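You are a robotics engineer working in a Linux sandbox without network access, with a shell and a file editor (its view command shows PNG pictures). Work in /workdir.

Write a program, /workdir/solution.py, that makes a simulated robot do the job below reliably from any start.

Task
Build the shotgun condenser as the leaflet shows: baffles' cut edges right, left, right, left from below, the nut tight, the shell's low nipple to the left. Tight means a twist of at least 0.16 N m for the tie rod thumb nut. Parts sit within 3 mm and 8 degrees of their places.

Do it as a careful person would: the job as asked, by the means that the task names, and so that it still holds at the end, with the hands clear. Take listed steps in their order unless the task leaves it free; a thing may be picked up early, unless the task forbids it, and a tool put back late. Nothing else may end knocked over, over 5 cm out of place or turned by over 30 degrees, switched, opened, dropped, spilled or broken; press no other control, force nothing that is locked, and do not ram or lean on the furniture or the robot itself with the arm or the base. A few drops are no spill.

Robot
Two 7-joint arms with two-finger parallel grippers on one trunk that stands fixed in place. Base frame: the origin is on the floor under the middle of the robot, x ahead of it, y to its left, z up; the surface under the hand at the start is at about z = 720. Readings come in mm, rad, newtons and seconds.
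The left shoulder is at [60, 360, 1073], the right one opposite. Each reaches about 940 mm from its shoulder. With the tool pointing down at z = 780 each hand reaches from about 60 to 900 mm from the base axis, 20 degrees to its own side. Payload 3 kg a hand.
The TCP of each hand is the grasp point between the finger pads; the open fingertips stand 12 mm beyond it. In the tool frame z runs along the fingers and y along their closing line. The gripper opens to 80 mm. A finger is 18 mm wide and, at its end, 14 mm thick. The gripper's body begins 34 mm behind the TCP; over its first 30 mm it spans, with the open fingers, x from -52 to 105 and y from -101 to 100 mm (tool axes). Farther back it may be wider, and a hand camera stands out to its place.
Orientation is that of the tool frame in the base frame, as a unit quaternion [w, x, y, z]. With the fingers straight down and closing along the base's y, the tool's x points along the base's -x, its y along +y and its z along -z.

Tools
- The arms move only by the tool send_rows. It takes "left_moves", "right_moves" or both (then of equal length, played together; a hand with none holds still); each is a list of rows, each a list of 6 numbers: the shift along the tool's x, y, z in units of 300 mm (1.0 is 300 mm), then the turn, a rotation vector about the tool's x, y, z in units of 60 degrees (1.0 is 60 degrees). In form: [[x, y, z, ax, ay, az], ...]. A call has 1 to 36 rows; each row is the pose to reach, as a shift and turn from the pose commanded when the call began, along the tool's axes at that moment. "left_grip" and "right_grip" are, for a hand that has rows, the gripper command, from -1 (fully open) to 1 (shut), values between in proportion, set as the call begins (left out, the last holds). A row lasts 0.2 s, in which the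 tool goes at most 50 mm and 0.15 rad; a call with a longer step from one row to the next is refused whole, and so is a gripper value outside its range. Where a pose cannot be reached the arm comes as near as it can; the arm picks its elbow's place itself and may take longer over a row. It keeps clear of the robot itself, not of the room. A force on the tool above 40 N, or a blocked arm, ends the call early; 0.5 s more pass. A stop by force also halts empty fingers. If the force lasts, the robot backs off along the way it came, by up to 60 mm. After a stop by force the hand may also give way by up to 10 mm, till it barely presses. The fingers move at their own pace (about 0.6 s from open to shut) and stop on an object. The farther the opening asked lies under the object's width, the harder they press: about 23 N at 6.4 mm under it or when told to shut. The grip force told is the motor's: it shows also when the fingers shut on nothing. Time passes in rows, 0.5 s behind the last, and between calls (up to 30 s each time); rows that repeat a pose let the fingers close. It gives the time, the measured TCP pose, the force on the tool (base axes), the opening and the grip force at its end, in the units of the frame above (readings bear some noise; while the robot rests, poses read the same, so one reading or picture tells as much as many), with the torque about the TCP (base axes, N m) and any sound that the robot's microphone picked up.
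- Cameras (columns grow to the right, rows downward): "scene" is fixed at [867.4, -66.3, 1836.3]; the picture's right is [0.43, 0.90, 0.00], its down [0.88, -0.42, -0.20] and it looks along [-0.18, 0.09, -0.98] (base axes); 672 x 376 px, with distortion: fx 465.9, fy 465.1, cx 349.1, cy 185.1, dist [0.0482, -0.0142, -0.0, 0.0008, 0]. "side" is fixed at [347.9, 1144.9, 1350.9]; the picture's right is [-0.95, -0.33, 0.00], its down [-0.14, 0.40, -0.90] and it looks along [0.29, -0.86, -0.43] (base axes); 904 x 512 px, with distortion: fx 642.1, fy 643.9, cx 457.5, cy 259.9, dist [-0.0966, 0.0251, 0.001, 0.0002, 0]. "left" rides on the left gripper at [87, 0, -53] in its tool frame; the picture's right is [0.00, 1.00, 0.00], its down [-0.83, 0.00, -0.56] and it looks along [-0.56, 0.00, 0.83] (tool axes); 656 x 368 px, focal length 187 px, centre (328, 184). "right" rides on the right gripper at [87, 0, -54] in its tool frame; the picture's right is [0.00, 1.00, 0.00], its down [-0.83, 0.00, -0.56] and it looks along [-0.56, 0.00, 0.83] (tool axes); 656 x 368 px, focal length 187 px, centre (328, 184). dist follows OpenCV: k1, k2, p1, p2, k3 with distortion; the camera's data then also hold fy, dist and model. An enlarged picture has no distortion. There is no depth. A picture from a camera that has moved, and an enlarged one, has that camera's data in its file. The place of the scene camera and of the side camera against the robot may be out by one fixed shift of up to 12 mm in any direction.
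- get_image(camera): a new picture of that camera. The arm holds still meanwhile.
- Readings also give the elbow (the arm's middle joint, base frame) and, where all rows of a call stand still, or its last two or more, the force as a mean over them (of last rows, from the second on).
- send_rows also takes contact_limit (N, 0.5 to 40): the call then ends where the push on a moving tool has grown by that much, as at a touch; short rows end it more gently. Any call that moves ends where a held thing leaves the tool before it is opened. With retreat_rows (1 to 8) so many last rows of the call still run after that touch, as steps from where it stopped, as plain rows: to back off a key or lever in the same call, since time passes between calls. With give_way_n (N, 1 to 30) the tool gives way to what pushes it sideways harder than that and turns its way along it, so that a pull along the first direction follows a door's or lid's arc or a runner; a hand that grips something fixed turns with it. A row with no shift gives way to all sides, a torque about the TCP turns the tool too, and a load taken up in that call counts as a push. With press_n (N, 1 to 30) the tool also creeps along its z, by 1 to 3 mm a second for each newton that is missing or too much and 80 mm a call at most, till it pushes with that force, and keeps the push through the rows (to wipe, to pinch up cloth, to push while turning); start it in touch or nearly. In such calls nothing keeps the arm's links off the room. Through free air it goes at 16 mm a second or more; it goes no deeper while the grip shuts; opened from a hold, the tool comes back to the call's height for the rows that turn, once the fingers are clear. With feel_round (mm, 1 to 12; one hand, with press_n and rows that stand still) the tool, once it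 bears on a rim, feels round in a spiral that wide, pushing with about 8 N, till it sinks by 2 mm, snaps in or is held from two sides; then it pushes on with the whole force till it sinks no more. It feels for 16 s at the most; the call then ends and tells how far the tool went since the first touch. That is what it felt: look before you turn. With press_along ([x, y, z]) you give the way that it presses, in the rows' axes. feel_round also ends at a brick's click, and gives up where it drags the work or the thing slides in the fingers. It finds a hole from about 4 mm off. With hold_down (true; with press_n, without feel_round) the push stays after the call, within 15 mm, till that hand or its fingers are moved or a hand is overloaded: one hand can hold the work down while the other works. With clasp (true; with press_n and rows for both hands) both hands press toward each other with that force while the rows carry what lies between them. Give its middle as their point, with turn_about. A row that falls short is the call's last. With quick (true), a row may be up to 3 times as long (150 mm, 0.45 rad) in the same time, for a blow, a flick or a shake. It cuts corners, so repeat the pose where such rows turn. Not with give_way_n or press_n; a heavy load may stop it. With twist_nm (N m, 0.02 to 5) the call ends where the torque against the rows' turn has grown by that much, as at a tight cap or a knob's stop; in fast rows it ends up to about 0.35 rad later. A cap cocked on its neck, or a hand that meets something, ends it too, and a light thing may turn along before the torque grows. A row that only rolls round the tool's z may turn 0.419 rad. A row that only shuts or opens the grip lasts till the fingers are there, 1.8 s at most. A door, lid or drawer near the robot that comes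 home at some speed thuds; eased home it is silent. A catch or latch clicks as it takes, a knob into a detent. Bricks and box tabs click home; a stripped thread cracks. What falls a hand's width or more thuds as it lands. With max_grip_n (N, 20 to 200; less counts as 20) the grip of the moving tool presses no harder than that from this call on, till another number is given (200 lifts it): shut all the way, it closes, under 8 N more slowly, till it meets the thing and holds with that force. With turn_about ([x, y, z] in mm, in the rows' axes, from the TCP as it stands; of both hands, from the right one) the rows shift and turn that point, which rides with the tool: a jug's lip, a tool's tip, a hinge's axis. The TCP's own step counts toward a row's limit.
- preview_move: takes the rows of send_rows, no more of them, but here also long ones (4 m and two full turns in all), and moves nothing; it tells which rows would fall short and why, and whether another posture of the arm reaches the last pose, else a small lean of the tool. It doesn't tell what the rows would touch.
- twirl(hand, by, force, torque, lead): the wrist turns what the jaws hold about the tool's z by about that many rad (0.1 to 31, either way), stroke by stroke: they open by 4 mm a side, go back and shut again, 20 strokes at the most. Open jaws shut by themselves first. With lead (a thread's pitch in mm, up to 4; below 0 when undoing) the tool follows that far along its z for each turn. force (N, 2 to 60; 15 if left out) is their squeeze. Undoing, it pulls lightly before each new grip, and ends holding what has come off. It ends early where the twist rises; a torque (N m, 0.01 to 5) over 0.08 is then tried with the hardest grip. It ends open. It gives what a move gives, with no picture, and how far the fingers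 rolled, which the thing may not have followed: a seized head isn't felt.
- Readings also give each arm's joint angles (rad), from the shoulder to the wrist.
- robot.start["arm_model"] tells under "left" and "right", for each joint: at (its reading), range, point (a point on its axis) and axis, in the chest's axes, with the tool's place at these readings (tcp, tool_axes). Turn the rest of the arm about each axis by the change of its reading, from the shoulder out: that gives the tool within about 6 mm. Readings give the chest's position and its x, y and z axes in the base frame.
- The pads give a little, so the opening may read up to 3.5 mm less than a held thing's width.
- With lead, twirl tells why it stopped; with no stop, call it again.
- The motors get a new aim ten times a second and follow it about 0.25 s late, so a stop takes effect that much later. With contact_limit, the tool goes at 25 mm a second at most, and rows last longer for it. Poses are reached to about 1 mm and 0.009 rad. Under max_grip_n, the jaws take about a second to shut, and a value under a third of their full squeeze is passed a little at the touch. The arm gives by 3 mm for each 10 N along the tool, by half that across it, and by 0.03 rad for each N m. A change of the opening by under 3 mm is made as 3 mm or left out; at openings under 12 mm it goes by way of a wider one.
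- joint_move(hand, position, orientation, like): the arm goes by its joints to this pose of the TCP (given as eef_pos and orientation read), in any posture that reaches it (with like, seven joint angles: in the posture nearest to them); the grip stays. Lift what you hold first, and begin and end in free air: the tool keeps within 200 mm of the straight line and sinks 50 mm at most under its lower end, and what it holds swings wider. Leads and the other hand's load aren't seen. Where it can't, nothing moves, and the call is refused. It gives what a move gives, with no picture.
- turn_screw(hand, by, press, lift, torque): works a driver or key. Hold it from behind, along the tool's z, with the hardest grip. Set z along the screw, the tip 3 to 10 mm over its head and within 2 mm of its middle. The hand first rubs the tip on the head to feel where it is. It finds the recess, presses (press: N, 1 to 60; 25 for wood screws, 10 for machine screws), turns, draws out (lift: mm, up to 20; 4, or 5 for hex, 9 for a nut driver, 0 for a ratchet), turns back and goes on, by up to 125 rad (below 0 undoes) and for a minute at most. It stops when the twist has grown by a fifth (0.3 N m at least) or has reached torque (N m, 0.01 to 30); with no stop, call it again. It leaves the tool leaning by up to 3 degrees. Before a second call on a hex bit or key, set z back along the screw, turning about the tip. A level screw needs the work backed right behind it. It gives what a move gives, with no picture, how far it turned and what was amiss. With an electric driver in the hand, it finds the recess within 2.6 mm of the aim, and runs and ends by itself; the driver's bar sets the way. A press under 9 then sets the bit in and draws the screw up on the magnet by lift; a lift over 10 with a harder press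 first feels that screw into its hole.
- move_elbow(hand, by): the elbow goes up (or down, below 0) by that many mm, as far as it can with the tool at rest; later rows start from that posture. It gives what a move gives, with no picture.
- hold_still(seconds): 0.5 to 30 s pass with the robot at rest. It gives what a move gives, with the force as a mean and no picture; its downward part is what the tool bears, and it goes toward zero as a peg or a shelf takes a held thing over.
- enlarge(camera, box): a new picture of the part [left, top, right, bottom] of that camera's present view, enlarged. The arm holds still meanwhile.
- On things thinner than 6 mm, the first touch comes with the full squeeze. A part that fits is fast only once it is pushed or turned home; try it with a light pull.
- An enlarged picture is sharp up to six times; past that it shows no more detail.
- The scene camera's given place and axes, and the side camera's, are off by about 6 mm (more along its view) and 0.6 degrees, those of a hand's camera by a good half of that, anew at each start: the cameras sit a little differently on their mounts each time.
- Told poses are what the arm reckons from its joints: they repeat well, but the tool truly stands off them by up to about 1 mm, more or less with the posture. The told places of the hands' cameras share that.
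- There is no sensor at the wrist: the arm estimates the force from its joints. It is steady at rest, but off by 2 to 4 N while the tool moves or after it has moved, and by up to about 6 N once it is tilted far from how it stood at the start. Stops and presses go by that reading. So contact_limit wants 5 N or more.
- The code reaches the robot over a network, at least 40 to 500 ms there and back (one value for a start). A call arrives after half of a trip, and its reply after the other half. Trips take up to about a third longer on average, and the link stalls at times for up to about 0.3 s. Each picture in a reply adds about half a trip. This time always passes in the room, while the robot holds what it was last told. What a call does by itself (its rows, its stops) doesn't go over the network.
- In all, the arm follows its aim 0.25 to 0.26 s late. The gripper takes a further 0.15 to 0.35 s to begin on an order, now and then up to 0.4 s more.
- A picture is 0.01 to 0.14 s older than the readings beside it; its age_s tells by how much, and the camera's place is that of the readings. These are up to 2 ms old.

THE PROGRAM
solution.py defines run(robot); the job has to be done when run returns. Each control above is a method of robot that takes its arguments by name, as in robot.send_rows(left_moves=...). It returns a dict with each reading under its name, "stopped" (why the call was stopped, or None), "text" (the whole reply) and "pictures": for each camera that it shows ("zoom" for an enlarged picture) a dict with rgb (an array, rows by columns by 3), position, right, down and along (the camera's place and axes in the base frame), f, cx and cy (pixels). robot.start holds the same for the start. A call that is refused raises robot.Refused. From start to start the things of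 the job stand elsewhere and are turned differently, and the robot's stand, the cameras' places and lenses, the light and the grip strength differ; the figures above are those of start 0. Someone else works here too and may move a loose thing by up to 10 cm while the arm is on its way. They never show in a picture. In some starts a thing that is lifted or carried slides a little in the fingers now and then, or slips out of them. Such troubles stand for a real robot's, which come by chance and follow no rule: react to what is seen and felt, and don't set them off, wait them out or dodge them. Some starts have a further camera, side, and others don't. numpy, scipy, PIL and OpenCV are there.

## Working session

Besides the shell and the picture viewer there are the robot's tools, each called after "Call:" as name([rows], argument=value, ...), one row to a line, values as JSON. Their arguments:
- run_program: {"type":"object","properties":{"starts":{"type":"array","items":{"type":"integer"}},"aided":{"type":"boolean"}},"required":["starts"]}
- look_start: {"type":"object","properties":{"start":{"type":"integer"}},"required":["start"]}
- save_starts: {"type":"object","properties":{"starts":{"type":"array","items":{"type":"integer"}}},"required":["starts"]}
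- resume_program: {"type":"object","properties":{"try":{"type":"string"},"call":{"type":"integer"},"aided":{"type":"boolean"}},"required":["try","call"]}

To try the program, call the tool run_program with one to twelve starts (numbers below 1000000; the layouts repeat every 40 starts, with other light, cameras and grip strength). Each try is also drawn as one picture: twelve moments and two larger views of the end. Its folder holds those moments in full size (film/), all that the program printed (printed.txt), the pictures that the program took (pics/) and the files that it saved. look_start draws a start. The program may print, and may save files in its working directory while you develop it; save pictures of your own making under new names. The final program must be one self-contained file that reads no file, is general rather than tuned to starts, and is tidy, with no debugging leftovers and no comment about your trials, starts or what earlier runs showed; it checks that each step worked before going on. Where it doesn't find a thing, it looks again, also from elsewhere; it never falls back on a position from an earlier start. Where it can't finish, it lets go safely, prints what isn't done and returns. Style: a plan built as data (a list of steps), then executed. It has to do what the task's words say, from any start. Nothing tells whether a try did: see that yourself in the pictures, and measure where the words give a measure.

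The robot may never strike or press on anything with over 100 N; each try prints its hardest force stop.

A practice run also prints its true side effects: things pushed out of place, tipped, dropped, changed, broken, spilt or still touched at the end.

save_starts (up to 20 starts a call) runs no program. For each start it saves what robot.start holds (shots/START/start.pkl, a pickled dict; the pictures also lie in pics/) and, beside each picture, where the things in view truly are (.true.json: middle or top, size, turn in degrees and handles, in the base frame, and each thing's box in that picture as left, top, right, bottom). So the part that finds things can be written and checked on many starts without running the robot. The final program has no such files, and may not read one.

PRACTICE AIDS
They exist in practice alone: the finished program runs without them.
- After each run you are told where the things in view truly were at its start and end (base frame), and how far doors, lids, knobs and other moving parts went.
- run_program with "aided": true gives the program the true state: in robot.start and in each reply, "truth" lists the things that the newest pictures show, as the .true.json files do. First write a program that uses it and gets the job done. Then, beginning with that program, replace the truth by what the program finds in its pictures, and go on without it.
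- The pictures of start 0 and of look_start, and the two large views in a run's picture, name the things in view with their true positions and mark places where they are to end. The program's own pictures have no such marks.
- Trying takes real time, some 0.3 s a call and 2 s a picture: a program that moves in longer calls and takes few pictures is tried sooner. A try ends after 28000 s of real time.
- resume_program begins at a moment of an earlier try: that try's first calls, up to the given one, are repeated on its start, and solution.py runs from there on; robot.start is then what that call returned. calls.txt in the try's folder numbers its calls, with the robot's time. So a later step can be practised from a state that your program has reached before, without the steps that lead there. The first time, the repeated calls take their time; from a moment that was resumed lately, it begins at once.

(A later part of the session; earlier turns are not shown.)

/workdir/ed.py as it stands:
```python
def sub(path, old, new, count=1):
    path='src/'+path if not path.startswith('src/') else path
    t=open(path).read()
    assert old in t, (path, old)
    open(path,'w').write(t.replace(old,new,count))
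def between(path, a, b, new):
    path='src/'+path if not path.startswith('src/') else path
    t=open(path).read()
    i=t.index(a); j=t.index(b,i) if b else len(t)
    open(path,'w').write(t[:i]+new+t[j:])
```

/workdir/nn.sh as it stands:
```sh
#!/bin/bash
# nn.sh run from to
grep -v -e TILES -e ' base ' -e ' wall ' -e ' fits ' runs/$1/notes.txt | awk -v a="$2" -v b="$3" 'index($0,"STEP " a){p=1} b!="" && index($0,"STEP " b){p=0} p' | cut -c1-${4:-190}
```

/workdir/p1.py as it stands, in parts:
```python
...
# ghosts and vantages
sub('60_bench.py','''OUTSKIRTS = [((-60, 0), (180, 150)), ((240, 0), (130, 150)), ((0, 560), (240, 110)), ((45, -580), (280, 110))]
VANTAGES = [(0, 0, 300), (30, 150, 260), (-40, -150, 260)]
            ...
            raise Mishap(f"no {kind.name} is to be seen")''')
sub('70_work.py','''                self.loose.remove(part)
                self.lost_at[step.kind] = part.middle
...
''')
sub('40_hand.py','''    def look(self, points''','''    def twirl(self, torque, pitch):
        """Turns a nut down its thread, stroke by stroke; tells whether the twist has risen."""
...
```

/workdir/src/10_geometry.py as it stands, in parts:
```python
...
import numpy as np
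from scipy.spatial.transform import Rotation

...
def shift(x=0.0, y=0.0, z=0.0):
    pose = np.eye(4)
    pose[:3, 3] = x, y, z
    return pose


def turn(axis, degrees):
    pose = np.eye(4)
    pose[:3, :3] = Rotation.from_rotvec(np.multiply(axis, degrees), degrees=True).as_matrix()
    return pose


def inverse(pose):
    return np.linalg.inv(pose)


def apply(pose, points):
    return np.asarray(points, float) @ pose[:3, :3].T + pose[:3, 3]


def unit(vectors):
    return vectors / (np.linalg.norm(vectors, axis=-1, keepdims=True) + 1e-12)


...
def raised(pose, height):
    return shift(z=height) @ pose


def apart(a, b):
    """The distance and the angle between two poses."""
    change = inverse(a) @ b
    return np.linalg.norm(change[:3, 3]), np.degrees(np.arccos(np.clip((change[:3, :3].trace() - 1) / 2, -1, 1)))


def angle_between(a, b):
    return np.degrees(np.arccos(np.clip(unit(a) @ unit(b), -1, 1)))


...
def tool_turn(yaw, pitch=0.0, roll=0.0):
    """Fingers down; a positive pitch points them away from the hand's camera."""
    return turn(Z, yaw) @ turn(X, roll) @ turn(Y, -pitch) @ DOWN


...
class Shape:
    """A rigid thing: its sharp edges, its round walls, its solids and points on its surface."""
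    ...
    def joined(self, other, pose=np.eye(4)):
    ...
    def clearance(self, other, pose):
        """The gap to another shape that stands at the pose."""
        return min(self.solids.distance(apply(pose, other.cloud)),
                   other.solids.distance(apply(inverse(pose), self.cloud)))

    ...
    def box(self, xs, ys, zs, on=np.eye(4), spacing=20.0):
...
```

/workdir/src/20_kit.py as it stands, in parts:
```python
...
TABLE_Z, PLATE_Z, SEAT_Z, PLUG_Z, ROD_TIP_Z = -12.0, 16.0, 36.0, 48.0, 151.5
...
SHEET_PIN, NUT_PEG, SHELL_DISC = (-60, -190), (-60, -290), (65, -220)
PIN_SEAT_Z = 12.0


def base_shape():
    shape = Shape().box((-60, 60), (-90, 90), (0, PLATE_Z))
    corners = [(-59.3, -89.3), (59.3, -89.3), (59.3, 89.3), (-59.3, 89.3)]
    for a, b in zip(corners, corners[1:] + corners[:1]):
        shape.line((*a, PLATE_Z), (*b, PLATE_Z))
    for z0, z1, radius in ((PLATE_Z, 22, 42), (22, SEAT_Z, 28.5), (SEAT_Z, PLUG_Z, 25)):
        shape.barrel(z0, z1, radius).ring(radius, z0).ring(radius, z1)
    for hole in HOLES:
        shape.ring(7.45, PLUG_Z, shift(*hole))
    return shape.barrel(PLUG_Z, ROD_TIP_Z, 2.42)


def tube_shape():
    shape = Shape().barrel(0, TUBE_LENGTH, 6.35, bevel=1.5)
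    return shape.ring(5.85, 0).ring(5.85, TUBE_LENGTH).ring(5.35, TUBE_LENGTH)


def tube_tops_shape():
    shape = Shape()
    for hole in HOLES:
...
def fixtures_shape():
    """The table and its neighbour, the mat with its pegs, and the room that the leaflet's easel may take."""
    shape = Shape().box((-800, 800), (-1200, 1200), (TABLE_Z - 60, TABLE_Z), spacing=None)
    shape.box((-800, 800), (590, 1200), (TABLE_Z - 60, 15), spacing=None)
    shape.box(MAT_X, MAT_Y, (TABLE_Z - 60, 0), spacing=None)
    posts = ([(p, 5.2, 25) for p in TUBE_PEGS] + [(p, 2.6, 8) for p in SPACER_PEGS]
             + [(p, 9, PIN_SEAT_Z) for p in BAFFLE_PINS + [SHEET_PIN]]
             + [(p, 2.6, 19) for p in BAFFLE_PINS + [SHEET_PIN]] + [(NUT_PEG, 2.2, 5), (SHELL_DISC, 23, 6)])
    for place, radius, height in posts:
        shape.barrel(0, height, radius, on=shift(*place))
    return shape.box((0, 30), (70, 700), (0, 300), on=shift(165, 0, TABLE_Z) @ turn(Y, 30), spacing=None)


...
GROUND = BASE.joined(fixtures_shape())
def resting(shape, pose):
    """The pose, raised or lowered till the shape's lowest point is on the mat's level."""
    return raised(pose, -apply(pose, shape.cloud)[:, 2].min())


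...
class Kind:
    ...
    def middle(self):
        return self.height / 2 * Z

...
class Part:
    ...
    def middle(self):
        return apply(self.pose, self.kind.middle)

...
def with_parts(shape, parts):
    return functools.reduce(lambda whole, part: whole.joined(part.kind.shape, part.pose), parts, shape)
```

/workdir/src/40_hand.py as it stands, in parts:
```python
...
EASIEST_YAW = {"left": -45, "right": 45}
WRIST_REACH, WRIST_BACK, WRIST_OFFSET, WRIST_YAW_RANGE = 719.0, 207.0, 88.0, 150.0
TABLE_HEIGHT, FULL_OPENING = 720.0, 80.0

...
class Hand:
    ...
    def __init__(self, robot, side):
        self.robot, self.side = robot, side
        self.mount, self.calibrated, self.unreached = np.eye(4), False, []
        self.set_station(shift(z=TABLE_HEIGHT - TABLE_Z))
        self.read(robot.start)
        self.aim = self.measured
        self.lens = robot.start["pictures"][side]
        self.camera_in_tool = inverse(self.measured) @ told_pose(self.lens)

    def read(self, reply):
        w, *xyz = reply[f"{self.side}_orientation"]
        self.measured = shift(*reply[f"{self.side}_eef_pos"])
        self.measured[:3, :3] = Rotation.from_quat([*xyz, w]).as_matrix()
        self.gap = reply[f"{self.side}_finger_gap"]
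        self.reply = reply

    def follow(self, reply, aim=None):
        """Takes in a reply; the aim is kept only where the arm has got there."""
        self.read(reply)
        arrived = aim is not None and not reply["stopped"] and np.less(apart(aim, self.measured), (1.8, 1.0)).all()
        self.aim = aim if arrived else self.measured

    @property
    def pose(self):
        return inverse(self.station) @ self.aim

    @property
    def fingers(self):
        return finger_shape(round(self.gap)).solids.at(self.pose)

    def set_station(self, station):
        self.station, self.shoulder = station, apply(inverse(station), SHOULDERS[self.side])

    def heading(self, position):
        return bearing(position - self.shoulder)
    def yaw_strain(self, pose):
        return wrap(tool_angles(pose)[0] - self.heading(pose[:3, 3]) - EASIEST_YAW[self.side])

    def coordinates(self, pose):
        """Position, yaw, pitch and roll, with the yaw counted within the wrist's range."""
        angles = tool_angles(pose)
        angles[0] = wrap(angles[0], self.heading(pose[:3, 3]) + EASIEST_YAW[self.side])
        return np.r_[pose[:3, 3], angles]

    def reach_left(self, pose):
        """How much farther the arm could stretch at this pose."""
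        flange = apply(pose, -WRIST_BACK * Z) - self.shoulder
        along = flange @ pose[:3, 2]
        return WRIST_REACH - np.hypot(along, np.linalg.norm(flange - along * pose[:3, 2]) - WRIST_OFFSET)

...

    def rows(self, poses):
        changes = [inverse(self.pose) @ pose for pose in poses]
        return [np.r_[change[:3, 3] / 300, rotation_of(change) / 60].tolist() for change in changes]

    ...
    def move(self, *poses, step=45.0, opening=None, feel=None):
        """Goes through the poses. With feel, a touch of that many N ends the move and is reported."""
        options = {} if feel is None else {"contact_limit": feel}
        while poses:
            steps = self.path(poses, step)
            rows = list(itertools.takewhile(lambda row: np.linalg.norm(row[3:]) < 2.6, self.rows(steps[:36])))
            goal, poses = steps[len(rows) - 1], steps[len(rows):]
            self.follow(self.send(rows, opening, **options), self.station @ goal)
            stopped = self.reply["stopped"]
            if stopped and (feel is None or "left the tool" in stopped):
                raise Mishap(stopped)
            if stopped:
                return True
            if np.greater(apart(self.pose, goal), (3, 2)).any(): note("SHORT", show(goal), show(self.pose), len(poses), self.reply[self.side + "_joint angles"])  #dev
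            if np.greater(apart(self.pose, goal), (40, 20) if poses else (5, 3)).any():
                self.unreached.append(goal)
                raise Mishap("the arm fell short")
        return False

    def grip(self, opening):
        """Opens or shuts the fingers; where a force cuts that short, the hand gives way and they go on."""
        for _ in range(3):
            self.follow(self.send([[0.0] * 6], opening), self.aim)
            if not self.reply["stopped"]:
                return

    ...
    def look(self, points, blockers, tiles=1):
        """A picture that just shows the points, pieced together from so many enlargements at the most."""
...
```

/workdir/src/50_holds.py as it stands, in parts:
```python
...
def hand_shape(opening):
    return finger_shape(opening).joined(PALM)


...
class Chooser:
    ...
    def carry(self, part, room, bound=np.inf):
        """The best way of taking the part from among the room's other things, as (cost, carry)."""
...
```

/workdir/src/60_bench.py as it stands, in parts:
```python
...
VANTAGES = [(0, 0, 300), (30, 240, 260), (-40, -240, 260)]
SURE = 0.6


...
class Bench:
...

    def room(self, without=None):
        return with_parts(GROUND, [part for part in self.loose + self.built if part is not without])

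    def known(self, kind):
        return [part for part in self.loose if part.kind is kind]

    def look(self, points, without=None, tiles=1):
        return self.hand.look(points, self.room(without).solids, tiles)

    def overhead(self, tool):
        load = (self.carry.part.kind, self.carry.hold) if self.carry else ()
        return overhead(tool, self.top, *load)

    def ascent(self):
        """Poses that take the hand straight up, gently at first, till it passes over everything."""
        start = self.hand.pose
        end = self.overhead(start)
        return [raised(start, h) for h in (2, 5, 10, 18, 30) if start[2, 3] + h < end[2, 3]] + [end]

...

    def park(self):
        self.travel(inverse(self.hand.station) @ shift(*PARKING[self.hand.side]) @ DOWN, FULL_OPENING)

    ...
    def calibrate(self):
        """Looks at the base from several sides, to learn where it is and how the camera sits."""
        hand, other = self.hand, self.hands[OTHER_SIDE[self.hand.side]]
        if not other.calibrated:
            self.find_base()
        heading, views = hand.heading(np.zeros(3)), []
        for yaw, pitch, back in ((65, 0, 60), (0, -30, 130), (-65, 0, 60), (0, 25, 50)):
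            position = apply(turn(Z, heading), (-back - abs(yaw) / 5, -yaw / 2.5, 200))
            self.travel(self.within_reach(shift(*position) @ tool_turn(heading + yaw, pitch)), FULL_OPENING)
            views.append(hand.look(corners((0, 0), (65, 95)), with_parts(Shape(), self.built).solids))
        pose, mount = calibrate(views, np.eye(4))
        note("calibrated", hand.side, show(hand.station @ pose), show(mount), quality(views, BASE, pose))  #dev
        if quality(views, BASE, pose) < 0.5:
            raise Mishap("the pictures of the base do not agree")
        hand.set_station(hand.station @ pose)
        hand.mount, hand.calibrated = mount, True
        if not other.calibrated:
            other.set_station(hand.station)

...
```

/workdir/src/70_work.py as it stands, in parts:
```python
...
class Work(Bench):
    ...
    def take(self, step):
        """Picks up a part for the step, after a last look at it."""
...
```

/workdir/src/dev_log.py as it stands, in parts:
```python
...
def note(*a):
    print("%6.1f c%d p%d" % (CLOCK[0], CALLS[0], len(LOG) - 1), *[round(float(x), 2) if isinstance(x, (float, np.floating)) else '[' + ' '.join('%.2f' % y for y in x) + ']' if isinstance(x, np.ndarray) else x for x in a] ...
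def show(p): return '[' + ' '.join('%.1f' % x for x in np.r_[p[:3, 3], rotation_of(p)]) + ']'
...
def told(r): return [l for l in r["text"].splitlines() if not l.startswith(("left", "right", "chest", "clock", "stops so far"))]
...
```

```bash
cd /workdir && ./nn.sh 013_start16 "tube 1" "tube 2" 230 | head -40; echo; ./nn.sh 013_start16 "cone" "" 200 | head -24; echo;  ./nn.sh 013_start5 "shell" "cone" 230 | head -50
```

```text
  75.3 c58 p39 STEP tube 1
  75.3 c58 p39 choose 32.48 left [79.6 360.5 -0.1 0.0 -0.0 0.0] pick [60.00 -16.00 -0.00] hold [0.60 1.00 100.80] -16 open 24.7 drop [-150.00 -16.00 -0.00] [11.00 11.00 36.00] seat 0
  96.6 c60 p40 confirm tube 0.78 [79.6 360.5 -0.1 0.0 -0.0 0.0] -> [79.5 360.0 -0.2 0.0 -0.0 -0.0]
 100.8 c62 p40 gap 12.2 26.7
 102.8 c63 p40 STOP send_rows stopped in row 6 (left hand): the held thing left the tool; the comman
 102.8 c63 p40 MISHAP stopped in row 6 (left hand): the held thing left the tool; the commanded pose is now the measured one
 107.8 c67 p41 confirm tube 0.83 [80.0 360.0 0.0 0.0 0.0 0.0] -> [79.8 359.8 -0.0 0.0 0.0 -0.0]
 107.8 c67 p41 choose 32.48 left [79.8 359.8 -0.0 0.0 0.0 -0.0] pick [60.00 -16.00 0.00] hold [0.60 1.00 100.80] -16 open 24.7 drop [-150.00 -16.00 -0.00] [11.00 11.00 36.00] seat 0
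 120.6 c69 p42 confirm tube 0.78 [79.8 359.8 -0.0 0.0 0.0 -0.0] -> [79.4 359.4 -0.2 0.0 0.0 0.0]
 124.8 c71 p42 gap 12.2 27.2
 128.0 c72 p42 SHORT [28.7 103.7 266.3 -123.0 -114.7 -17.3] [73.5 336.5 265.7 63.7 -152.1 8.9] 8 [0.059, 1.147, 0.141, 0.428, 0.093, 1.742, 0.93]
 128.0 c72 p42 MISHAP the arm fell short
 130.5 c75 p42 SHORT [23.6 80.3 266.3 -137.3 -99.5 -19.3] [70.4 330.6 266.0 59.2 -153.7 8.4] 6 [0.066, 1.131, 0.145, 0.456, 0.084, 1.74, 0.88]
 130.5 c75 p42 MISHAP the arm fell short
 133.1 c78 p42 SHORT [23.0 79.0 266.3 -137.9 -98.7 -19.4] [66.8 324.9 265.7 54.5 -155.5 7.8] 6 [0.079, 1.14, 0.147, 0.436, 0.073, 1.759, 0.831]
 133.1 c78 p42 MISHAP the arm fell short
 144.8 c83 p42 STOP send_rows stopped in row 12 (left hand): the force on the tool changed by as muc
 150.9 c87 p43 leads tube [0] [(0.82, [-127, 0, 51]), (0.62, [-126, 0, 51]), (0.47, [-118, 49, 51]), (0.47, [-133, 103, 51])]
 150.9 c88 p44 confirm tube 0.85 [-126.7 0.1 -0.0 -0.0 -0.0 0.0] -> [-125.5 0.7 -0.0 0.0 -0.0 0.0]
 150.9 c88 p44 choose 30.01 left [-125.5 0.7 -0.0 0.0 -0.0 0.0] pick [-45.00 -16.00 0.00] hold [0.80 -0.80 100.80] -16 open 24.7 drop [-150.00 -16.00 0.00] [11.00 11.00 36.00] seat 0
 165.5 c90 p45 confirm tube 0.71 [-125.5 0.7 -0.0 0.0 -0.0 0.0] -> [-125.8 0.7 0.0 0.0 -0.0 0.0]
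 170.0 c92 p45 gap 11.9 27.2
 175.6 c96 p46 miss [-1.36 0.94 110.40] [0.50 -0.02 -0.02]
 178.8 c100 p47 miss [-0.28 -0.01 0.35] [-0.01 0.06 0.08]
 183.2 c101 p47 SHORT [10.4 10.0 134.5 -168.4 -45.4 -23.7] [12.3 10.7 137.2 -168.4 -45.6 -23.6] 0 [0.424, 1.178, 0.438, 0.817, -0.723, 1.152, -1.744]
 183.2 c101 p47 lowered 0.19 [0.1, -0.1, 4.2]
 183.2 c104 p48 before release [0.29 -0.15 0.25] [0.08 0.20 -0.01]
 187.3 c108 p49 seat 0.92[0.2 0.2 -0.2 0.0 -0.1 -0.0] 0.92[0.2 0.2 -0.2 0.0 -0.1 -0.0]

 888.9 c468 p134 STEP cone
 888.9 c468 p134 choose 41.31 right [144.2 -307.7 -3.8 -0.0 16.0 0.3] pick [0.00 10.00 -0.00] hold [-6.70 -0.00 61.20] 26 open 34.6 drop [15.00 26.00 0.00] [0.00 0.00 123.30] seat 0
 894.5 c470 p135 confirm cone 0.79 [144.2 -307.7 -3.8 -0.0 16.0 0.3] -> [143.8 -307.7 -4.1 0.0 16.0 -0.1]
 898.8 c472 p135 gap 22.1 27.1
 901.8 c473 p135 STOP send_rows stopped in row 12 (right hand): the held thing left the tool; the comm
 901.8 c473 p135 MISHAP stopped in row 12 (right hand): the held thing left the tool; the commanded pose is now the measured one
 905.2 c477 p136 leads cone [0] []
 905.2 c477 p136 leads cone [16, 109] []
 913.1 c479 p137 leads cone [0] []
 913.1 c479 p137 leads cone [16, 109] []
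 921.7 c482 p139 leads cone [0] []
 921.7 c482 p139 leads cone [16, 109] [(0.72, [285, -318, 10]), (0.72, [285, -318, 10]), (0.61, [294, -330, 10]), (0.61, [290, -334, 10]), (0.47, [284, -328, 10])]
 921.7 c483 p140 confirm cone 0.82 [257.5 -333.9 20.7 -28.9 106.1 20.6] -> [257.5 -333.5 22.0 -33.2 105.8 17.2]
 921.7 c483 p140 MISHAP no hold on a cone is to be had
 937.5 c484 p140 MISHAP no hold on a cone is to be had
 938.6 c485 p140 MISHAP no hold on a cone is to be had
 939.7 c486 p140 MISHAP no hold on a cone is to be had
 940.7 c487 p140 MISHAP no hold on a cone is to be had
 941.8 c488 p140 MISHAP no hold on a cone is to be had
 942.9 c489 p140 MISHAP no hold on a cone is to be had
 944.0 c490 p140 MISHAP no hold on a cone is to be had
 945.1 c491 p140 MISHAP no hold on a cone is to be had
 946.1 c492 p140 MISHAP no hold on a cone is to be had
 947.5 c493 p140 MISHAP no hold on a cone is to be had

 748.8 c418 p120 STEP shell, low nipple left
 748.8 c418 p120 choose 23.63 right [183.4 -240.5 14.9 50.9 85.2 74.2] pick [17.00 17.00 0.00] hold [-0.70 3.80 7.80] 107 open 66.4 drop [0.00 17.00 -0.00] [-176.60 -230.00 52.40] lying 90
 753.8 c420 p121 confirm shell 0.21 [183.4 -240.5 14.9 50.9 85.2 74.2] -> [151.3 -247.9 17.1 -110.9 7.3 -103.2]
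 753.8 c420 p121 MISHAP the shell is no longer where it was
 760.2 c423 p122 leads shell [0] []
 760.2 c423 p122 leads shell [90] [(0.71, [233, -226, 15]), (0.5, [307, -101, 15]), (0.43, [315, -99, 15])]
 760.2 c424 p123 confirm shell 0.65 [184.0 -242.4 14.9 -14.2 89.2 14.2] -> [184.0 -241.7 14.9 6.5 91.6 34.7]
 760.2 c424 p123 choose 19.16 right [184.0 -241.7 14.9 6.5 91.6 34.7] pick [18.00 8.00 0.00] hold [-3.60 1.80 8.40] 98 open 66.4 drop [-0.00 8.00 0.00] [-176.50 -230.00 28.00] lying 90
 770.5 c426 p124 confirm shell 0.76 [184.0 -241.7 14.9 6.5 91.6 34.7] -> [184.3 -240.0 13.0 17.2 90.8 44.2]
 770.5 c426 p124 choose 19.3 right [184.3 -240.0 13.0 17.2 90.8 44.2] pick [18.00 9.00 -0.00] hold [-3.10 2.50 8.40] 98 open 66.4 drop [0.00 8.00 -0.00] [-176.60 -230.00 37.10] lying 90
 776.4 c428 p124 gap 53.8 38.4
 781.1 c431 p125 miss [-0.71 -1.11 160.08] [0.17 0.29 0.50]
 784.4 c434 p126 miss [0.33 0.35 -0.26] [-0.08 -0.08 -0.40]
 787.5 c435 p126 lowered -2.5 [-0.6, -2.7, -1.4]
 787.5 c437 p127 before release [-0.19 -0.26 -2.86] [-0.07 0.11 0.17]
 791.4 c439 p127 choose 67.73 right [-176.6 -230.0 37.1 30.5 86.2 30.5] pick [0.00 -45.00 -0.00] hold [-2.20 1.80 97.80] 45 open 66.4 drop [30.00 45.00 -0.00] [-125.00 -0.00 0.00] upright 0
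 799.6 c441 p128 confirm shell 0.59 [-176.6 -230.0 37.1 30.5 86.2 30.5] -> [-178.8 -230.0 25.0 22.3 86.6 21.2]
 799.6 c441 p128 MISHAP the shell is no longer where it was
 806.1 c444 p129 leads shell [0] []
 806.1 c444 p129 leads shell [90] [(0.55, [-127, -232, 27]), (0.43, [-124, -201, 27]), (0.41, [-127, -259, 27]), (0.4, [-125, -262, 27])]
 806.1 c445 p130 confirm shell 0.6 [-178.3 -231.9 26.8 -0.0 90.0 0.0] -> [-178.2 -231.7 26.7 20.2 88.4 21.2]
 806.1 c446 p131 confirm shell 0.35 [-175.5 -196.7 26.9 4.0 89.9 -4.0] -> [-175.5 -190.4 26.9 81.0 58.1 75.6]
 806.1 c447 p132 confirm shell 0.29 [-178.0 -269.0 26.9 -8.9 89.7 8.9] -> [-177.6 -268.1 26.9 -80.6 55.3 -68.4]
 806.1 c448 p133 confirm shell 0.26 [-176.1 -266.7 26.9 -4.1 89.9 4.1] -> [-179.5 -266.0 26.9 -80.2 58.8 -74.7]
 823.8 c450 p134 leads shell [0] []
 823.8 c450 p134 leads shell [90] [(0.71, [-127, -230, 27]), (0.53, [-127, -222, 27]), (0.47, [-127, -208, 27])]
 823.8 c451 p135 confirm shell 0.76 [-178.7 -229.3 26.6 0.2 90.0 -0.2] -> [-178.7 -229.5 26.6 20.4 88.3 20.1]
 823.8 c451 p135 choose 67.74 right [-178.7 -229.5 26.6 20.4 88.3 20.1] pick [-0.00 -45.00 0.00] hold [-2.50 1.20 97.80] 45 open 66.4 drop [30.00 45.00 -0.00] [-125.00 -0.00 0.00] upright 0
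 835.6 c453 p136 confirm shell 0.6 [-178.7 -229.5 26.6 20.4 88.3 20.1] -> [-179.0 -230.2 25.3 22.2 86.7 21.1]
 842.2 c455 p136 gap 54.0 38.5
 848.2 c459 p137 miss [1.71 0.96 160.85] [0.13 -0.12 0.09]
 852.3 c460 p137 SHORT [-128.8 -2.1 105.4 -35.3 131.3 14.5] [-128.4 -1.5 156.1 -35.2 131.4 14.5] 0 [0.354, 0.393, 0.124, 2.55, -0.009, -0.579, -0.066]
 852.3 c460 p137 MISHAP the arm fell short
 856.1 c466 p138 miss [-0.11 0.00 160.85] [-0.28 0.68 -0.08]
 859.8 c467 p138 SHORT [-129.0 -2.3 105.4 -35.3 131.1 14.5] [-128.2 -2.1 160.8 -35.4 131.5 14.5] 0 [0.387, 0.377, 0.084, 2.553, -0.037, -0.567, -0.035]
 859.8 c467 p138 MISHAP the arm fell short
 863.6 c473 p139 miss [-0.21 -0.22 161.23] [-0.00 -0.04 0.02]
 867.1 c474 p139 SHORT [-129.1 -2.4 105.4 -35.3 131.0 14.5] [-128.0 -1.4 159.2 -35.4 131.5 14.5] 0 [0.375, 0.38, 0.101, 2.552, -0.023, -0.567, -0.049]
 867.1 c474 p139 MISHAP the arm fell short
 878.6 c479 p139 STOP send_rows stopped in row 12 (right hand): the force on the tool changed by as mu
 888.9 c484 p140 leads shell [0] [(0.71, [-123, 229, 52]), (0.71, [-123, 229, 52])]
 888.9 c485 p141 confirm shell 0.74 [-123.3 229.2 -0.0 0.0 0.0 0.0] -> [-124.1 229.7 -0.2 -0.0 -0.0 53.9]
 888.9 c485 p141 choose 8.94 right [-124.1 229.7 -0.2 -0.0 -0.0 53.9] pick [54.00 0.00 -0.00] hold [0.00 0.00 99.00] 0 open 66.4 drop [-0.00 -0.00 0.00] [0.00 0.00 36.00] seat 0
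 903.9 c488 p142 confirm shell 0.8 [-124.1 229.7 -0.2 -0.0 -0.0 53.9] -> [-123.4 231.2 -2.1 0.3 -0.4 53.8]
 903.9 c488 p142 choose 9.11 right [-123.4 231.2 -2.1 0.3 -0.4 53.8] pick [54.00 0.00 0.00] hold [0.00 0.00 99.00] 0 open 66.4 drop [-0.00 -0.00 0.00] [0.00 0.00 36.00] seat 0
 911.7 c490 p142 gap 54.4 37.5
 915.8 c494 p143 miss [-1.32 -0.32 20.54] [0.29 0.32 0.11]
 918.6 c498 p144 miss [-0.01 1.58 0.64] [0.36 0.33 -0.12]
 921.4 c502 p145 miss [-0.65 -0.77 -0.29] [-0.11 0.16 -0.14]
 936.1 c504 p145 lowered -2.5 [-2.7, -1.5, 3.1]
```

```bash
cd /workdir && ./nn.sh 013_start1 "shell" "" 200 | head -50; echo; ./nn.sh 013_start23 "shell" "" 200 | head -30; for s in 0 4 5 10 16; do echo "-- $s"; ./nn.sh 013_start$s "shell" "cone" 200 | grep -e "seat" | grep -v choose | tail -2; done
```

```text
 811.0 c455 p141 STEP shell, low nipple left
 811.0 c455 p141 choose 7.75 right [189.1 -227.0 14.8 -21.7 87.9 -18.5] pick [2.00 8.00 0.00] hold [-3.60 -1.70 50.90] 98 open 66.4 drop [90.00 8.00 0.00] [-125.00 68.40 27.60] lying 90
 818.1 c457 p142 confirm shell 0.64 [189.1 -227.0 14.8 -21.7 87.9 -18.5] -> [186.9 -224.8 14.2 -21.7 87.9 -19.5]
 818.1 c457 p142 choose 7.13 right [186.9 -224.8 14.2 -21.7 87.9 -19.5] pick [1.00 8.00 -0.00] hold [-3.60 -1.80 50.90] 98 open 66.4 drop [30.00 8.00 -0.00] [-169.60 -255.80 28.10] lying 90
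 827.6 c459 p142 gap 54.0 20.6
 831.6 c460 p142 STOP send_rows stopped in row 17 (right hand): the held thing left the tool; the comm
 831.6 c460 p142 MISHAP stopped in row 17 (right hand): the held thing left the tool; the commanded pose is now the measured one
 835.5 c464 p143 leads shell [0] [(0.45, [-128, -295, 52]), (0.4, [-128, -298, 52])]
 835.5 c465 p144 confirm shell 0.41 [-128.5 -294.6 0.0 -0.0 0.0 0.0] -> [-126.3 -303.5 1.1 -3.3 8.8 144.4]
 835.5 c465 p144 leads shell [90] [(0.65, [-8, -262, 27])]
 835.5 c466 p145 confirm shell 0.59 [-59.1 -254.8 26.8 6.2 89.8 -6.2] -> [-58.7 -252.7 26.9 22.5 87.3 8.1]
 846.2 c468 p146 leads shell [0] []
 846.2 c468 p146 leads shell [90] [(0.78, [-9, -261, 27]), (0.43, [-12, -247, 27]), (0.41, [-9, -253, 27])]
 846.2 c469 p147 confirm shell 0.77 [-59.6 -252.9 26.8 7.0 89.8 -7.0] -> [-59.1 -252.9 26.8 22.8 87.2 8.7]
 846.2 c469 p147 choose 68.25 right [-59.1 -252.9 26.8 22.8 87.2 8.7] pick [-9.00 -45.00 0.00] hold [-2.70 1.00 97.80] 45 open 66.4 drop [30.00 45.00 0.00] [-125.00 -0.00 0.00] upright 0
 857.9 c471 p148 confirm shell 0.71 [-59.1 -252.9 26.8 22.8 87.2 8.7] -> [-59.8 -253.2 27.2 22.0 87.4 9.1]
 864.4 c473 p148 gap 54.4 19.8
 870.6 c477 p149 replan [-20.13 14.73 -0.15] [0.0 0.0 36.0 0.0 0.0 0.0] True
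 875.2 c481 p150 miss [-0.43 0.44 19.06] [0.32 -0.15 0.22]
 877.9 c485 p151 miss [-0.15 -0.78 -0.30] [-0.36 0.00 -0.22]
 892.6 c487 p151 lowered 0.16 [1.1, 0.3, 2.7]
 892.6 c490 p152 before release [0.83 -0.32 0.17] [-0.17 -0.03 0.34]
 897.4 c495 p153 seat 0.48[0.3 -0.6 -0.1 -0.1 0.1 0.7] 0.48[0.3 -0.6 -0.1 -0.1 0.1 0.7]
 897.4 c495 p153 STEP cone
 897.4 c495 p153 choose 3.75 right [-133.7 -305.2 0.0 -0.0 -0.0 0.0] pick [0.00 0.00 -0.00] hold [0.00 0.00 64.00] 0 open 34.6 drop [30.00 -0.00 0.00] [0.00 0.00 123.30] seat 0
 902.7 c497 p154 confirm cone 0.86 [-133.7 -305.2 0.0 -0.0 -0.0 0.0] -> [-134.9 -304.6 -0.3 -0.0 -0.0 -0.0]
 907.0 c499 p154 gap 21.6 19.5
 911.8 c503 p155 miss [-0.19 -0.01 11.45] [-0.06 0.09 0.01]
 915.6 c507 p156 miss [0.80 -0.26 -1.99] [0.16 -0.19 -0.13]
 922.0 c508 p156 lowered 0.43 [-1.3, 1.0, 4.9]
 922.0 c511 p157 before release [-0.26 -0.05 0.43] [-0.43 0.51 -0.17]
 927.0 c516 p158 seat 0.83[-1.0 -0.2 0.2 -0.0 -0.1 0.0] 0.83[-1.0 -0.2 0.2 -0.0 -0.1 0.0]

 825.6 c440 p129 STEP shell, low nipple left
 825.6 c440 p129 choose 21.32 right [16.9 -284.9 0.1 0.0 -0.0 -94.0] pick [-64.00 8.00 0.00] hold [-0.50 -0.30 99.00] 8 open 66.4 drop [30.00 8.00 -0.00] [0.00 -0.00 36.00] seat 0
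 841.0 c443 p130 confirm shell 0.77 [16.9 -284.9 0.1 0.0 -0.0 -94.0] -> [17.1 -286.4 -0.4 0.0 -0.0 -109.3]
 841.0 c443 p130 choose 21.93 right [17.1 -286.4 -0.4 0.0 -0.0 -109.3] pick [-79.00 8.00 0.00] hold [-0.50 -0.30 99.00] 8 open 66.4 drop [30.00 8.00 -0.00] [0.00 -0.00 36.00] seat 0
 851.3 c445 p131 confirm shell 0.74 [17.1 -286.4 -0.4 0.0 -0.0 -109.3] -> [16.9 -286.7 -0.6 0.0 -0.0 -94.9]
 851.3 c445 p131 choose 21.35 right [16.9 -286.7 -0.6 0.0 -0.0 -94.9] pick [-65.00 8.00 0.00] hold [-0.50 -0.30 99.00] 8 open 66.4 drop [30.00 8.00 -0.00] [0.00 -0.00 36.00] seat 0
 862.1 c447 p132 confirm shell 0.76 [16.9 -286.7 -0.6 0.0 -0.0 -94.9] -> [16.4 -285.9 -0.4 0.0 0.0 -94.2]
 868.0 c449 p132 gap 54.0 40.6
 873.2 c453 p133 miss [-0.79 0.11 15.62] [0.09 -0.14 -0.05]
 876.0 c457 p134 miss [1.12 0.14 1.10] [0.10 -0.15 -0.08]
 890.7 c459 p134 lowered 0.31 [2.8, 2.9, 1.3]
 890.7 c462 p135 before release [-0.04 0.46 0.15] [0.08 -0.11 -0.18]
 895.9 c464 p135 SHORT [-1.1 -0.6 162.6 -44.5 166.4 2.9] [-1.1 -1.0 159.0 -44.4 166.6 3.1] 0 [0.197, 1.079, 0.503, 0.969, -0.492, 1.058, 0.124]
 895.9 c467 p136 seat 0.54[-0.3 0.3 0.2 -0.0 0.1 -0.2] 0.72[-0.6 0.2 -0.2 -0.1 0.6 2.6]
 895.9 c467 p136 STEP cone
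 895.9 c467 p136 choose 14.31 right [-141.1 -295.0 0.2 0.0 -0.0 0.0] pick [0.00 8.00 0.00] hold [-0.60 0.00 64.00] 8 open 34.6 drop [30.00 8.00 0.00] [-0.00 -0.00 123.30] seat 0
 901.9 c469 p137 confirm cone 0.86 [-141.1 -295.0 0.2 0.0 -0.0 0.0] -> [-141.9 -295.4 -0.1 0.0 -0.0 0.0]
 906.3 c471 p137 gap 21.2 41.2
 911.1 c475 p138 miss [0.96 -0.44 10.48] [0.30 -0.36 -0.24]
 914.9 c479 p139 miss [-0.00 0.36 -0.58] [0.08 0.06 0.25]
 921.2 c480 p139 lowered 0.42 [-2.1, 0.7, 5.2]
 921.2 c483 p140 before release [-0.20 0.02 0.44] [0.06 0.09 -0.41]
 926.8 c488 p141 seat 0.82[-0.3 0.3 0.2 -0.0 -0.0 -0.0] 0.82[-0.3 0.3 0.2 -0.0 -0.0 -0.0]
-- 0
1160.5 c513 p149 seat 0.84[-0.0 -0.1 -0.3 -0.1 0.3 -0.5] 0.84[-0.0 -0.1 -0.3 -0.1 0.3 -0.5]
-- 4
1121.4 c661 p188 seat 0.80[-0.3 0.1 -0.2 0.0 -0.2 0.0] 0.80[-0.3 0.1 -0.2 0.0 -0.2 0.0]
-- 5
 940.6 c510 p147 seat 0.82[0.4 -0.1 -0.6 -0.1 0.0 0.3] 0.82[0.4 -0.1 -0.6 -0.1 0.0 0.3]
-- 10
1115.0 c555 p173 seat 0.78[0.3 -0.2 -0.7 0.0 0.1 -0.4] 0.78[0.3 -0.2 -0.7 0.0 0.1 -0.4]
-- 16
 888.9 c468 p134 seat 0.82[0.1 -0.5 -0.2 -0.1 0.3 0.5] 0.82[0.1 -0.5 -0.2 -0.1 0.3 0.5]
```

```bash
cd /workdir && cat > e1.py <<'EOF'
from ed import *
# ---- kit: easel apart from the ground
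sub('20_kit.py','''    """The table and its neighbour, the mat with its pegs, and the room that the leaflet's easel may take."""''',
 '''    """The table and its neighbour, and the mat with its pegs."""''')
sub('20_kit.py','''    return shape.box((0, 30), (70, 700), (0, 300), on=shift(165, 0, TABLE_Z) @ turn(Y, 30), spacing=None)
''','''    return shape


def easel_shape(parts):
    """The room that the leaflet's easel may take, as near as the parts in front of it allow."""
    points = np.concatenate([part.cloud for part in parts] + [np.zeros((0, 3))])
    x, _, z = points[points[:, 1] > EASEL_Y[0]].T
    foot = np.clip((x - (z - TABLE_Z) * np.tan(np.radians(EASEL_LEAN))).max(initial=0), *EASEL_FOOT_X)
    return Shape().box((0, 30), EASEL_Y, (0, 300), on=shift(foot, 0, TABLE_Z) @ turn(Y, EASEL_LEAN), spacing=None)
''')
sub('20_kit.py','''PIN_SEAT_Z = 12.0
''','''PIN_SEAT_Z = 12.0
EASEL_FOOT_X, EASEL_Y, EASEL_LEAN = (165, 280), (70, 700), 30.0
''')

# ---- hand
sub('40_hand.py','''WRIST_REACH, WRIST_BACK, WRIST_OFFSET, WRIST_YAW_RANGE = 719.0, 207.0, 88.0, 150.0
''','''UPPER_ARM, FOREARM, WRIST_BACK, WRIST_OFFSET = 326.0, 393.0, 207.0, 88.0
WRIST_YAW_RANGE, LEAST_WRIST_BEND = 150.0, -13.0
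''')
sub('40_hand.py','''        self.aim = self.measured
        self.lens''','''        self.aim = self.measured
        self.first_pose, self.first_joints = self.measured, robot.start[f"{side}_joint angles"]
        self.lens''')
between('40_hand.py','    def reach_left(self','    def rows(self','''    def wrist(self, pose):
        """The way from the shoulder to the wrist at this pose."""
        flange = apply(pose, -WRIST_BACK * Z) - self.shoulder
        return flange - WRIST_OFFSET * unit(flange - (flange @ pose[:3, 2]) * pose[:3, 2])

    def reach_left(self, pose):
        """How much farther the arm could stretch at this pose."""
        return UPPER_ARM + FOREARM - np.linalg.norm(self.wrist(pose))

    def wrist_bend(self, pose):
        """How far the tool is bent down from the line of the forearm."""
        wrist = self.wrist(pose)
        span = np.linalg.norm(wrist)
        cosine = (span ** 2 + FOREARM ** 2 - UPPER_ARM ** 2) / (2 * span * FOREARM)
        return angle_between(wrist, pose[:3, 2]) - np.degrees(np.arccos(min(cosine, 1.0)))

    def reaches(self, pose):
        return (self.reach_left(pose) > 3 and abs(self.yaw_strain(pose)) < WRIST_YAW_RANGE
                and self.wrist_bend(pose) > LEAST_WRIST_BEND
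                and not any(np.less(apart(pose, other), (150, 20)).all() for other in self.unreached))

    def within_reach(self, pose):
        """The pose, drawn toward the shoulder as far as it has to be."""
        inward = unit((self.shoulder - pose[:3, 3]) * (1, 1, 0))
        while self.reach_left(pose) < 8:
            pose = shift(*3 * inward) @ pose
        return pose

    def path(self, poses, step, step_angle=7.3):
        """Poses in small steps from the first of the given ones through the others."""
        corners, steps = [self.coordinates(pose) for pose in poses], []
        for a, b in zip(corners, corners[1:]):
            count = max(np.linalg.norm(b[:3] - a[:3]) / step, np.linalg.norm(b[3:] - a[3:]) / step_angle)
            steps += list(np.linspace(a, b, int(count + 0.9999) + 1)[1:])
        return [shift(*c[:3]) @ tool_turn(*c[3:]) for c in steps or corners[-1:]]

''')
sub('40_hand.py','steps = self.path(poses, step)','steps = self.path([self.pose, *poses], step)')
sub('40_hand.py','''    def grip(self, opening):''','''    def unwind(self):
        """Brings the arm back by its joints to the posture in which it began."""
        x, y, z, w = Rotation.from_matrix(self.first_pose[:3, :3]).as_quat()
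        position = [*self.first_pose[:2, 3], UNWINDING_HEIGHT]
        self.follow(self.robot.joint_move(hand=self.side, position=position, orientation=[w, x, y, z],
                                          like=list(self.first_joints)))
        note("unwind", show(self.pose), told(self.reply), self.reply[self.side + "_joint angles"])  #dev

    def grip(self, opening):''')
sub('40_hand.py','TABLE_HEIGHT, FULL_OPENING = 720.0, 80.0','TABLE_HEIGHT, UNWINDING_HEIGHT, FULL_OPENING = 720.0, 1120.0, 80.0')

# ---- bench
between('60_bench.py','    def room(self','    def known(self','''    def others(self, without=None):
        return [part for part in self.loose + self.built if part is not without]

    def room(self, without=None):
        return with_parts(GROUND.joined(easel_shape(self.loose)), self.others(without))

''')
sub('60_bench.py','self.hand.look(points, self.room(without).solids, tiles)','self.hand.look(points, with_parts(GROUND, self.others(without)).solids, tiles)')
between('60_bench.py','    def ascent(self','    def park(self','''    def ascent(self, end):
        """Poses that take the hand straight up to the end, gently at first."""
        start = self.hand.pose
        return [raised(start, h) for h in (2, 5, 10, 18, 30) if start[2, 3] + h < end[2, 3]] + [end]

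    def is_close(self, pose):
        return np.linalg.norm((pose - self.hand.pose)[:2, 3]) < 25 and apart(self.hand.pose, pose)[1] < 10

    def travel(self, pose, opening=None):
        """Goes up, over everything, and straight down to the pose."""
        hand = self.hand
        if self.is_close(pose):
            return hand.move(pose, opening=opening)
        start, arrival = self.overhead(hand.pose), self.overhead(pose)
        way = [hand.within_reach(self.overhead(step)) for step in hand.path([start, arrival], 40, 7)[:-1]]
        return hand.move(*self.ascent(start), *way, arrival, pose, opening=opening)

    def convey(self, tool):
        """Carries the held part to above a pose: low, where there is room, and along the middle of the mat."""
        hand, room = self.hand, self.room()
        load = hand_shape(round(hand.gap)).joined(self.carry.part.kind.shape, inverse(self.carry.hold))

        def lowest(pose):
            pose = self.overhead(resting(load, pose))
            while (spare := room.clearance(load, pose) - CARRYING_GAP) > 3:
                pose = raised(pose, -spare)
            return pose

        start, end = hand.coordinates(hand.pose), hand.coordinates(tool)
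        inward = np.clip(self.held.middle[0], *LANE_X) - self.held.middle[0]
        share = abs(inward) / (abs(inward) + np.linalg.norm(end[:2] - start[:2]) + 1)
        bend = np.r_[start[:3] + inward * X, start[3:] + share * (end - start)[3:]]
        detour = [shift(*bend[:3]) @ tool_turn(*bend[3:])] if abs(end[1] - start[1]) > 100 else []
        way = [hand.within_reach(step) for step in hand.path([hand.pose, *detour, tool], CARRYING_STEP, 7)[:-1]]
        way = [lowest(step) for step in (hand.pose, *way, tool)]
        heights = maximum_filter1d([step[2, 3] for step in way], 3, mode="nearest")
        heights = np.minimum(np.maximum.accumulate(heights), np.maximum.accumulate(heights[::-1])[::-1])
        first, *way, last = [raised(step, height - step[2, 3]) for step, height in zip(way, heights)]
        note("convey", [int(h) for h in heights])  #dev
        hand.move(*self.ascent(first), *map(hand.within_reach, way), lowest(last), step=CARRYING_STEP + 2)

''')
sub('60_bench.py','''    def room(self''','''    @property
    def held(self):
        return Part(self.carry.part.kind, self.hand.pose @ inverse(self.carry.hold))

    def room(self''')
sub('70_work.py','''    @property
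    def held(self):
        return Part(self.carry.part.kind, self.hand.pose @ inverse(self.carry.hold))

''','')
sub('60_bench.py','SURE = 0.6\n','CARRYING_GAP, CARRYING_STEP, LANE_X = 22.0, 30.0, (-40, 40)\n')
sub('10_geometry.py','from scipy.spatial','from scipy.ndimage import maximum_filter1d\nfrom scipy.spatial')
t=open('src/60_bench.py').read().replace('self.within_reach','self.hand.within_reach'); open('src/60_bench.py','w').write(t)
EOF
python3 e1.py && for s in 0 1 4 5 10 16 23; do awk '/STEP tube 1/{exit} /confirm/{print $5, $6, $7}' runs/013_start$s/notes.txt | sed 's/\[.*//' | tr '\n' ';'; echo; done; for s in 0 1 4 5 10 16 23; do awk '/STEP tube 1/{p=1} p&&/confirm/{print $5, $6, $7}' runs/013_start$s/notes.txt | sed 's/\[.*//' | tr '\n' ';'; echo; done
```

```text
tube sheet 0.97;shell 0.74 ;cone 0.79 ;thumb nut 0.81;tube 0.88 ;tube 0.89 ;tube 0.89 ;tube 0.89 ;baffle 0.98 ;baffle 0.98 ;baffle 0.95 ;baffle 0.9 ;spacer 0.93 ;spacer 0.9 ;spacer 0.9 ;spacer 0.93 ;spacer 0.94 ;
tube sheet 0.97;shell 0.57 ;shell 0.56 ;shell 0.55 ;shell 0.59 ;shell 0.77 ;cone 0.95 ;thumb nut 0.88;tube 0.91 ;tube 0.89 ;tube 0.88 ;tube 0.86 ;baffle 0.98 ;baffle 0.98 ;baffle 0.93 ;baffle 0.89 ;spacer 0.94 ;spacer 0.91 ;spacer 0.91 ;spacer 0.92 ;spacer 0.8 ;
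tube sheet 0.97;shell 0.77 ;cone 0.83 ;thumb nut 0.82;tube 0.94 ;tube 0.84 ;tube 0.88 ;tube 0.86 ;baffle 0.97 ;baffle 0.97 ;baffle 0.95 ;baffle 0.97 ;spacer 0.91 ;spacer 0.91 ;spacer 0.92 ;spacer 0.9 ;spacer 0.9 ;
tube sheet 0.98;shell 0.74 ;cone 0.71 ;thumb nut 0.85;tube 0.9 ;tube 0.89 ;tube 0.9 ;tube 0.84 ;baffle 0.98 ;baffle 0.98 ;baffle 0.95 ;baffle 0.96 ;spacer 0.99 ;spacer 0.94 ;spacer 0.89 ;spacer 0.91 ;spacer 0.85 ;
tube sheet 0.97;shell 0.71 ;cone 0.79 ;thumb nut 0.82;tube 0.9 ;tube 0.86 ;tube 0.88 ;tube 0.89 ;baffle 0.98 ;baffle 0.98 ;baffle 0.94 ;baffle 0.95 ;spacer 0.96 ;spacer 0.92 ;spacer 0.91 ;spacer 0.91 ;spacer 0.9 ;
tube sheet 0.97;shell 0.81 ;cone 0.75 ;thumb nut 0.79;tube 0.9 ;tube 0.9 ;tube 0.89 ;tube 0.9 ;baffle 0.97 ;baffle 0.97 ;baffle 0.94 ;baffle 0.96 ;spacer 0.94 ;spacer 0.91 ;spacer 0.91 ;spacer 0.93 ;spacer 0.88 ;
tube sheet 0.97;shell 0.78 ;cone 0.97 ;thumb nut 0.84;tube 0.88 ;tube 0.9 ;tube 0.92 ;tube 0.87 ;baffle 0.98 ;baffle 0.98 ;baffle 0.95 ;baffle 0.95 ;spacer 0.97 ;spacer 0.95 ;spacer 0.92 ;spacer 0.92 ;spacer 0.9 ;
tube 0.85 ;tube 0.83 ;tube 0.86 ;tube 0.81 ;spacer 0.81 ;baffle 0.79 ;spacer 0.82 ;baffle 0.83 ;spacer 0.88 ;baffle 0.79 ;spacer 0.89 ;baffle 0.76 ;spacer 0.86 ;spacer 0.53 ;spacer 0.58 ;spacer 0.43 ;spacer 0.42 ;spacer 0.54 ;spacer 0.67 ;spacer 0.9 ;spacer 0.92 ;spacer 0.92 ;tube sheet 0.93;thumb nut 0.87;shell 0.59 ;shell 0.52 ;shell 0.25 ;shell 0.8 ;shell 0.81 ;shell 0.62 ;cone 0.89 ;
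tube 0.8 ;tube 0.81 ;tube 0.85 ;tube 0.82 ;spacer 0.87 ;baffle 0.79 ;spacer 0.87 ;baffle 0.81 ;spacer 0.9 ;spacer 0.44 ;spacer 0.52 ;spacer 0.5 ;spacer 0.51 ;spacer 0.49 ;spacer 0.46 ;spacer 0.43 ;spacer 0.49 ;spacer 0.46 ;spacer 0.85 ;spacer 0.87 ;baffle 0.82 ;spacer 0.92 ;baffle 0.75 ;spacer 0.77 ;tube sheet 0.95;thumb nut 0.87;shell 0.64 ;shell 0.41 ;shell 0.59 ;shell 0.77 ;shell 0.71 ;cone 0.86 ;
tube 0.85 ;tube 0.76 ;tube 0.85 ;tube 0.83 ;tube 0.83 ;tube 0.84 ;spacer 0.87 ;spacer 0.88 ;baffle 0.78 ;spacer 0.9 ;baffle 0.81 ;baffle 0.06 ;baffle 0.08 ;baffle 0.98 ;baffle 0.8 ;spacer 0.87 ;baffle 0.83 ;spacer 0.87 ;baffle 0.87 ;baffle 0.94 ;baffle 0.11 ;baffle 0.97 ;baffle 0.81 ;baffle 0.01 ;baffle 0.07 ;baffle 0.97 ;baffle 0.76 ;baffle 0.97 ;baffle 0.77 ;spacer 0.88 ;spacer 0.86 ;spacer 0.91 ;spacer 0.86 ;tube sheet 0.93;thumb nut 0.84;shell 0.63 ;shell 0.67 ;shell 0.75 ;cone 0.84 ;cone 0.81 ;cone 0.68 ;cone 0.87 ;
tube 0.84 ;tube 0.81 ;tube 0.85 ;tube 0.85 ;spacer 0.88 ;baffle 0.79 ;spacer 0.9 ;baffle 0.81 ;spacer 0.87 ;baffle 0.84 ;spacer 0.88 ;baffle 0.79 ;spacer 0.86 ;tube sheet 0.92;thumb nut 0.85;shell 0.21 ;shell 0.65 ;shell 0.76 ;shell 0.59 ;shell 0.6 ;shell 0.35 ;shell 0.29 ;shell 0.26 ;shell 0.76 ;shell 0.6 ;shell 0.74 ;shell 0.8 ;cone 0.81 ;
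tube 0.82 ;tube 0.83 ;tube 0.85 ;tube 0.82 ;spacer 0.88 ;baffle 0.79 ;spacer 0.87 ;baffle 0.81 ;spacer 0.93 ;baffle 0.86 ;spacer 0.9 ;baffle 0.76 ;spacer 0.86 ;tube sheet 0.92;thumb nut 0.84;thumb nut 0.84;thumb nut 0.85;shell 0.69 ;shell 0.66 ;shell 0.65 ;shell 0.71 ;shell 0.64 ;shell 0.52 ;shell 0.46 ;shell 0.46 ;shell 0.34 ;shell 0.57 ;shell 0.52 ;shell 0.48 ;shell 0.79 ;shell 0.6 ;shell 0.49 ;shell 0.44 ;shell 0.43 ;shell 0.5 ;shell 0.84 ;shell 0.66 ;shell 0.7 ;shell 0.61 ;shell 0.62 ;cone 0.8 ;
tube 0.78 ;tube 0.83 ;tube 0.78 ;tube 0.85 ;tube 0.71 ;tube 0.83 ;tube 0.86 ;tube 0.85 ;spacer 0.84 ;baffle 0.8 ;spacer 0.89 ;baffle 0.77 ;spacer 0.01 ;spacer 0.9 ;spacer 0.87 ;baffle 0.83 ;spacer 0.84 ;spacer 0.91 ;spacer 0.83 ;baffle 0.75 ;spacer 0.98 ;tube sheet 0.94;thumb nut 0.82;shell 0.76 ;cone 0.79 ;cone 0.82 ;
tube 0.88 ;tube 0.84 ;tube 0.9 ;tube 0.88 ;spacer 0.93 ;baffle 0.82 ;spacer 0.93 ;spacer 0.93 ;spacer 0.94 ;baffle 0.95 ;spacer 0.91 ;baffle 0.84 ;spacer 0.84 ;baffle 0.8 ;spacer 0.87 ;spacer 0.47 ;spacer 0.46 ;spacer 0.7 ;spacer 0.72 ;tube sheet 0.84;thumb nut 0.91;shell 0.77 ;shell 0.74 ;shell 0.76 ;cone 0.86 ;
```

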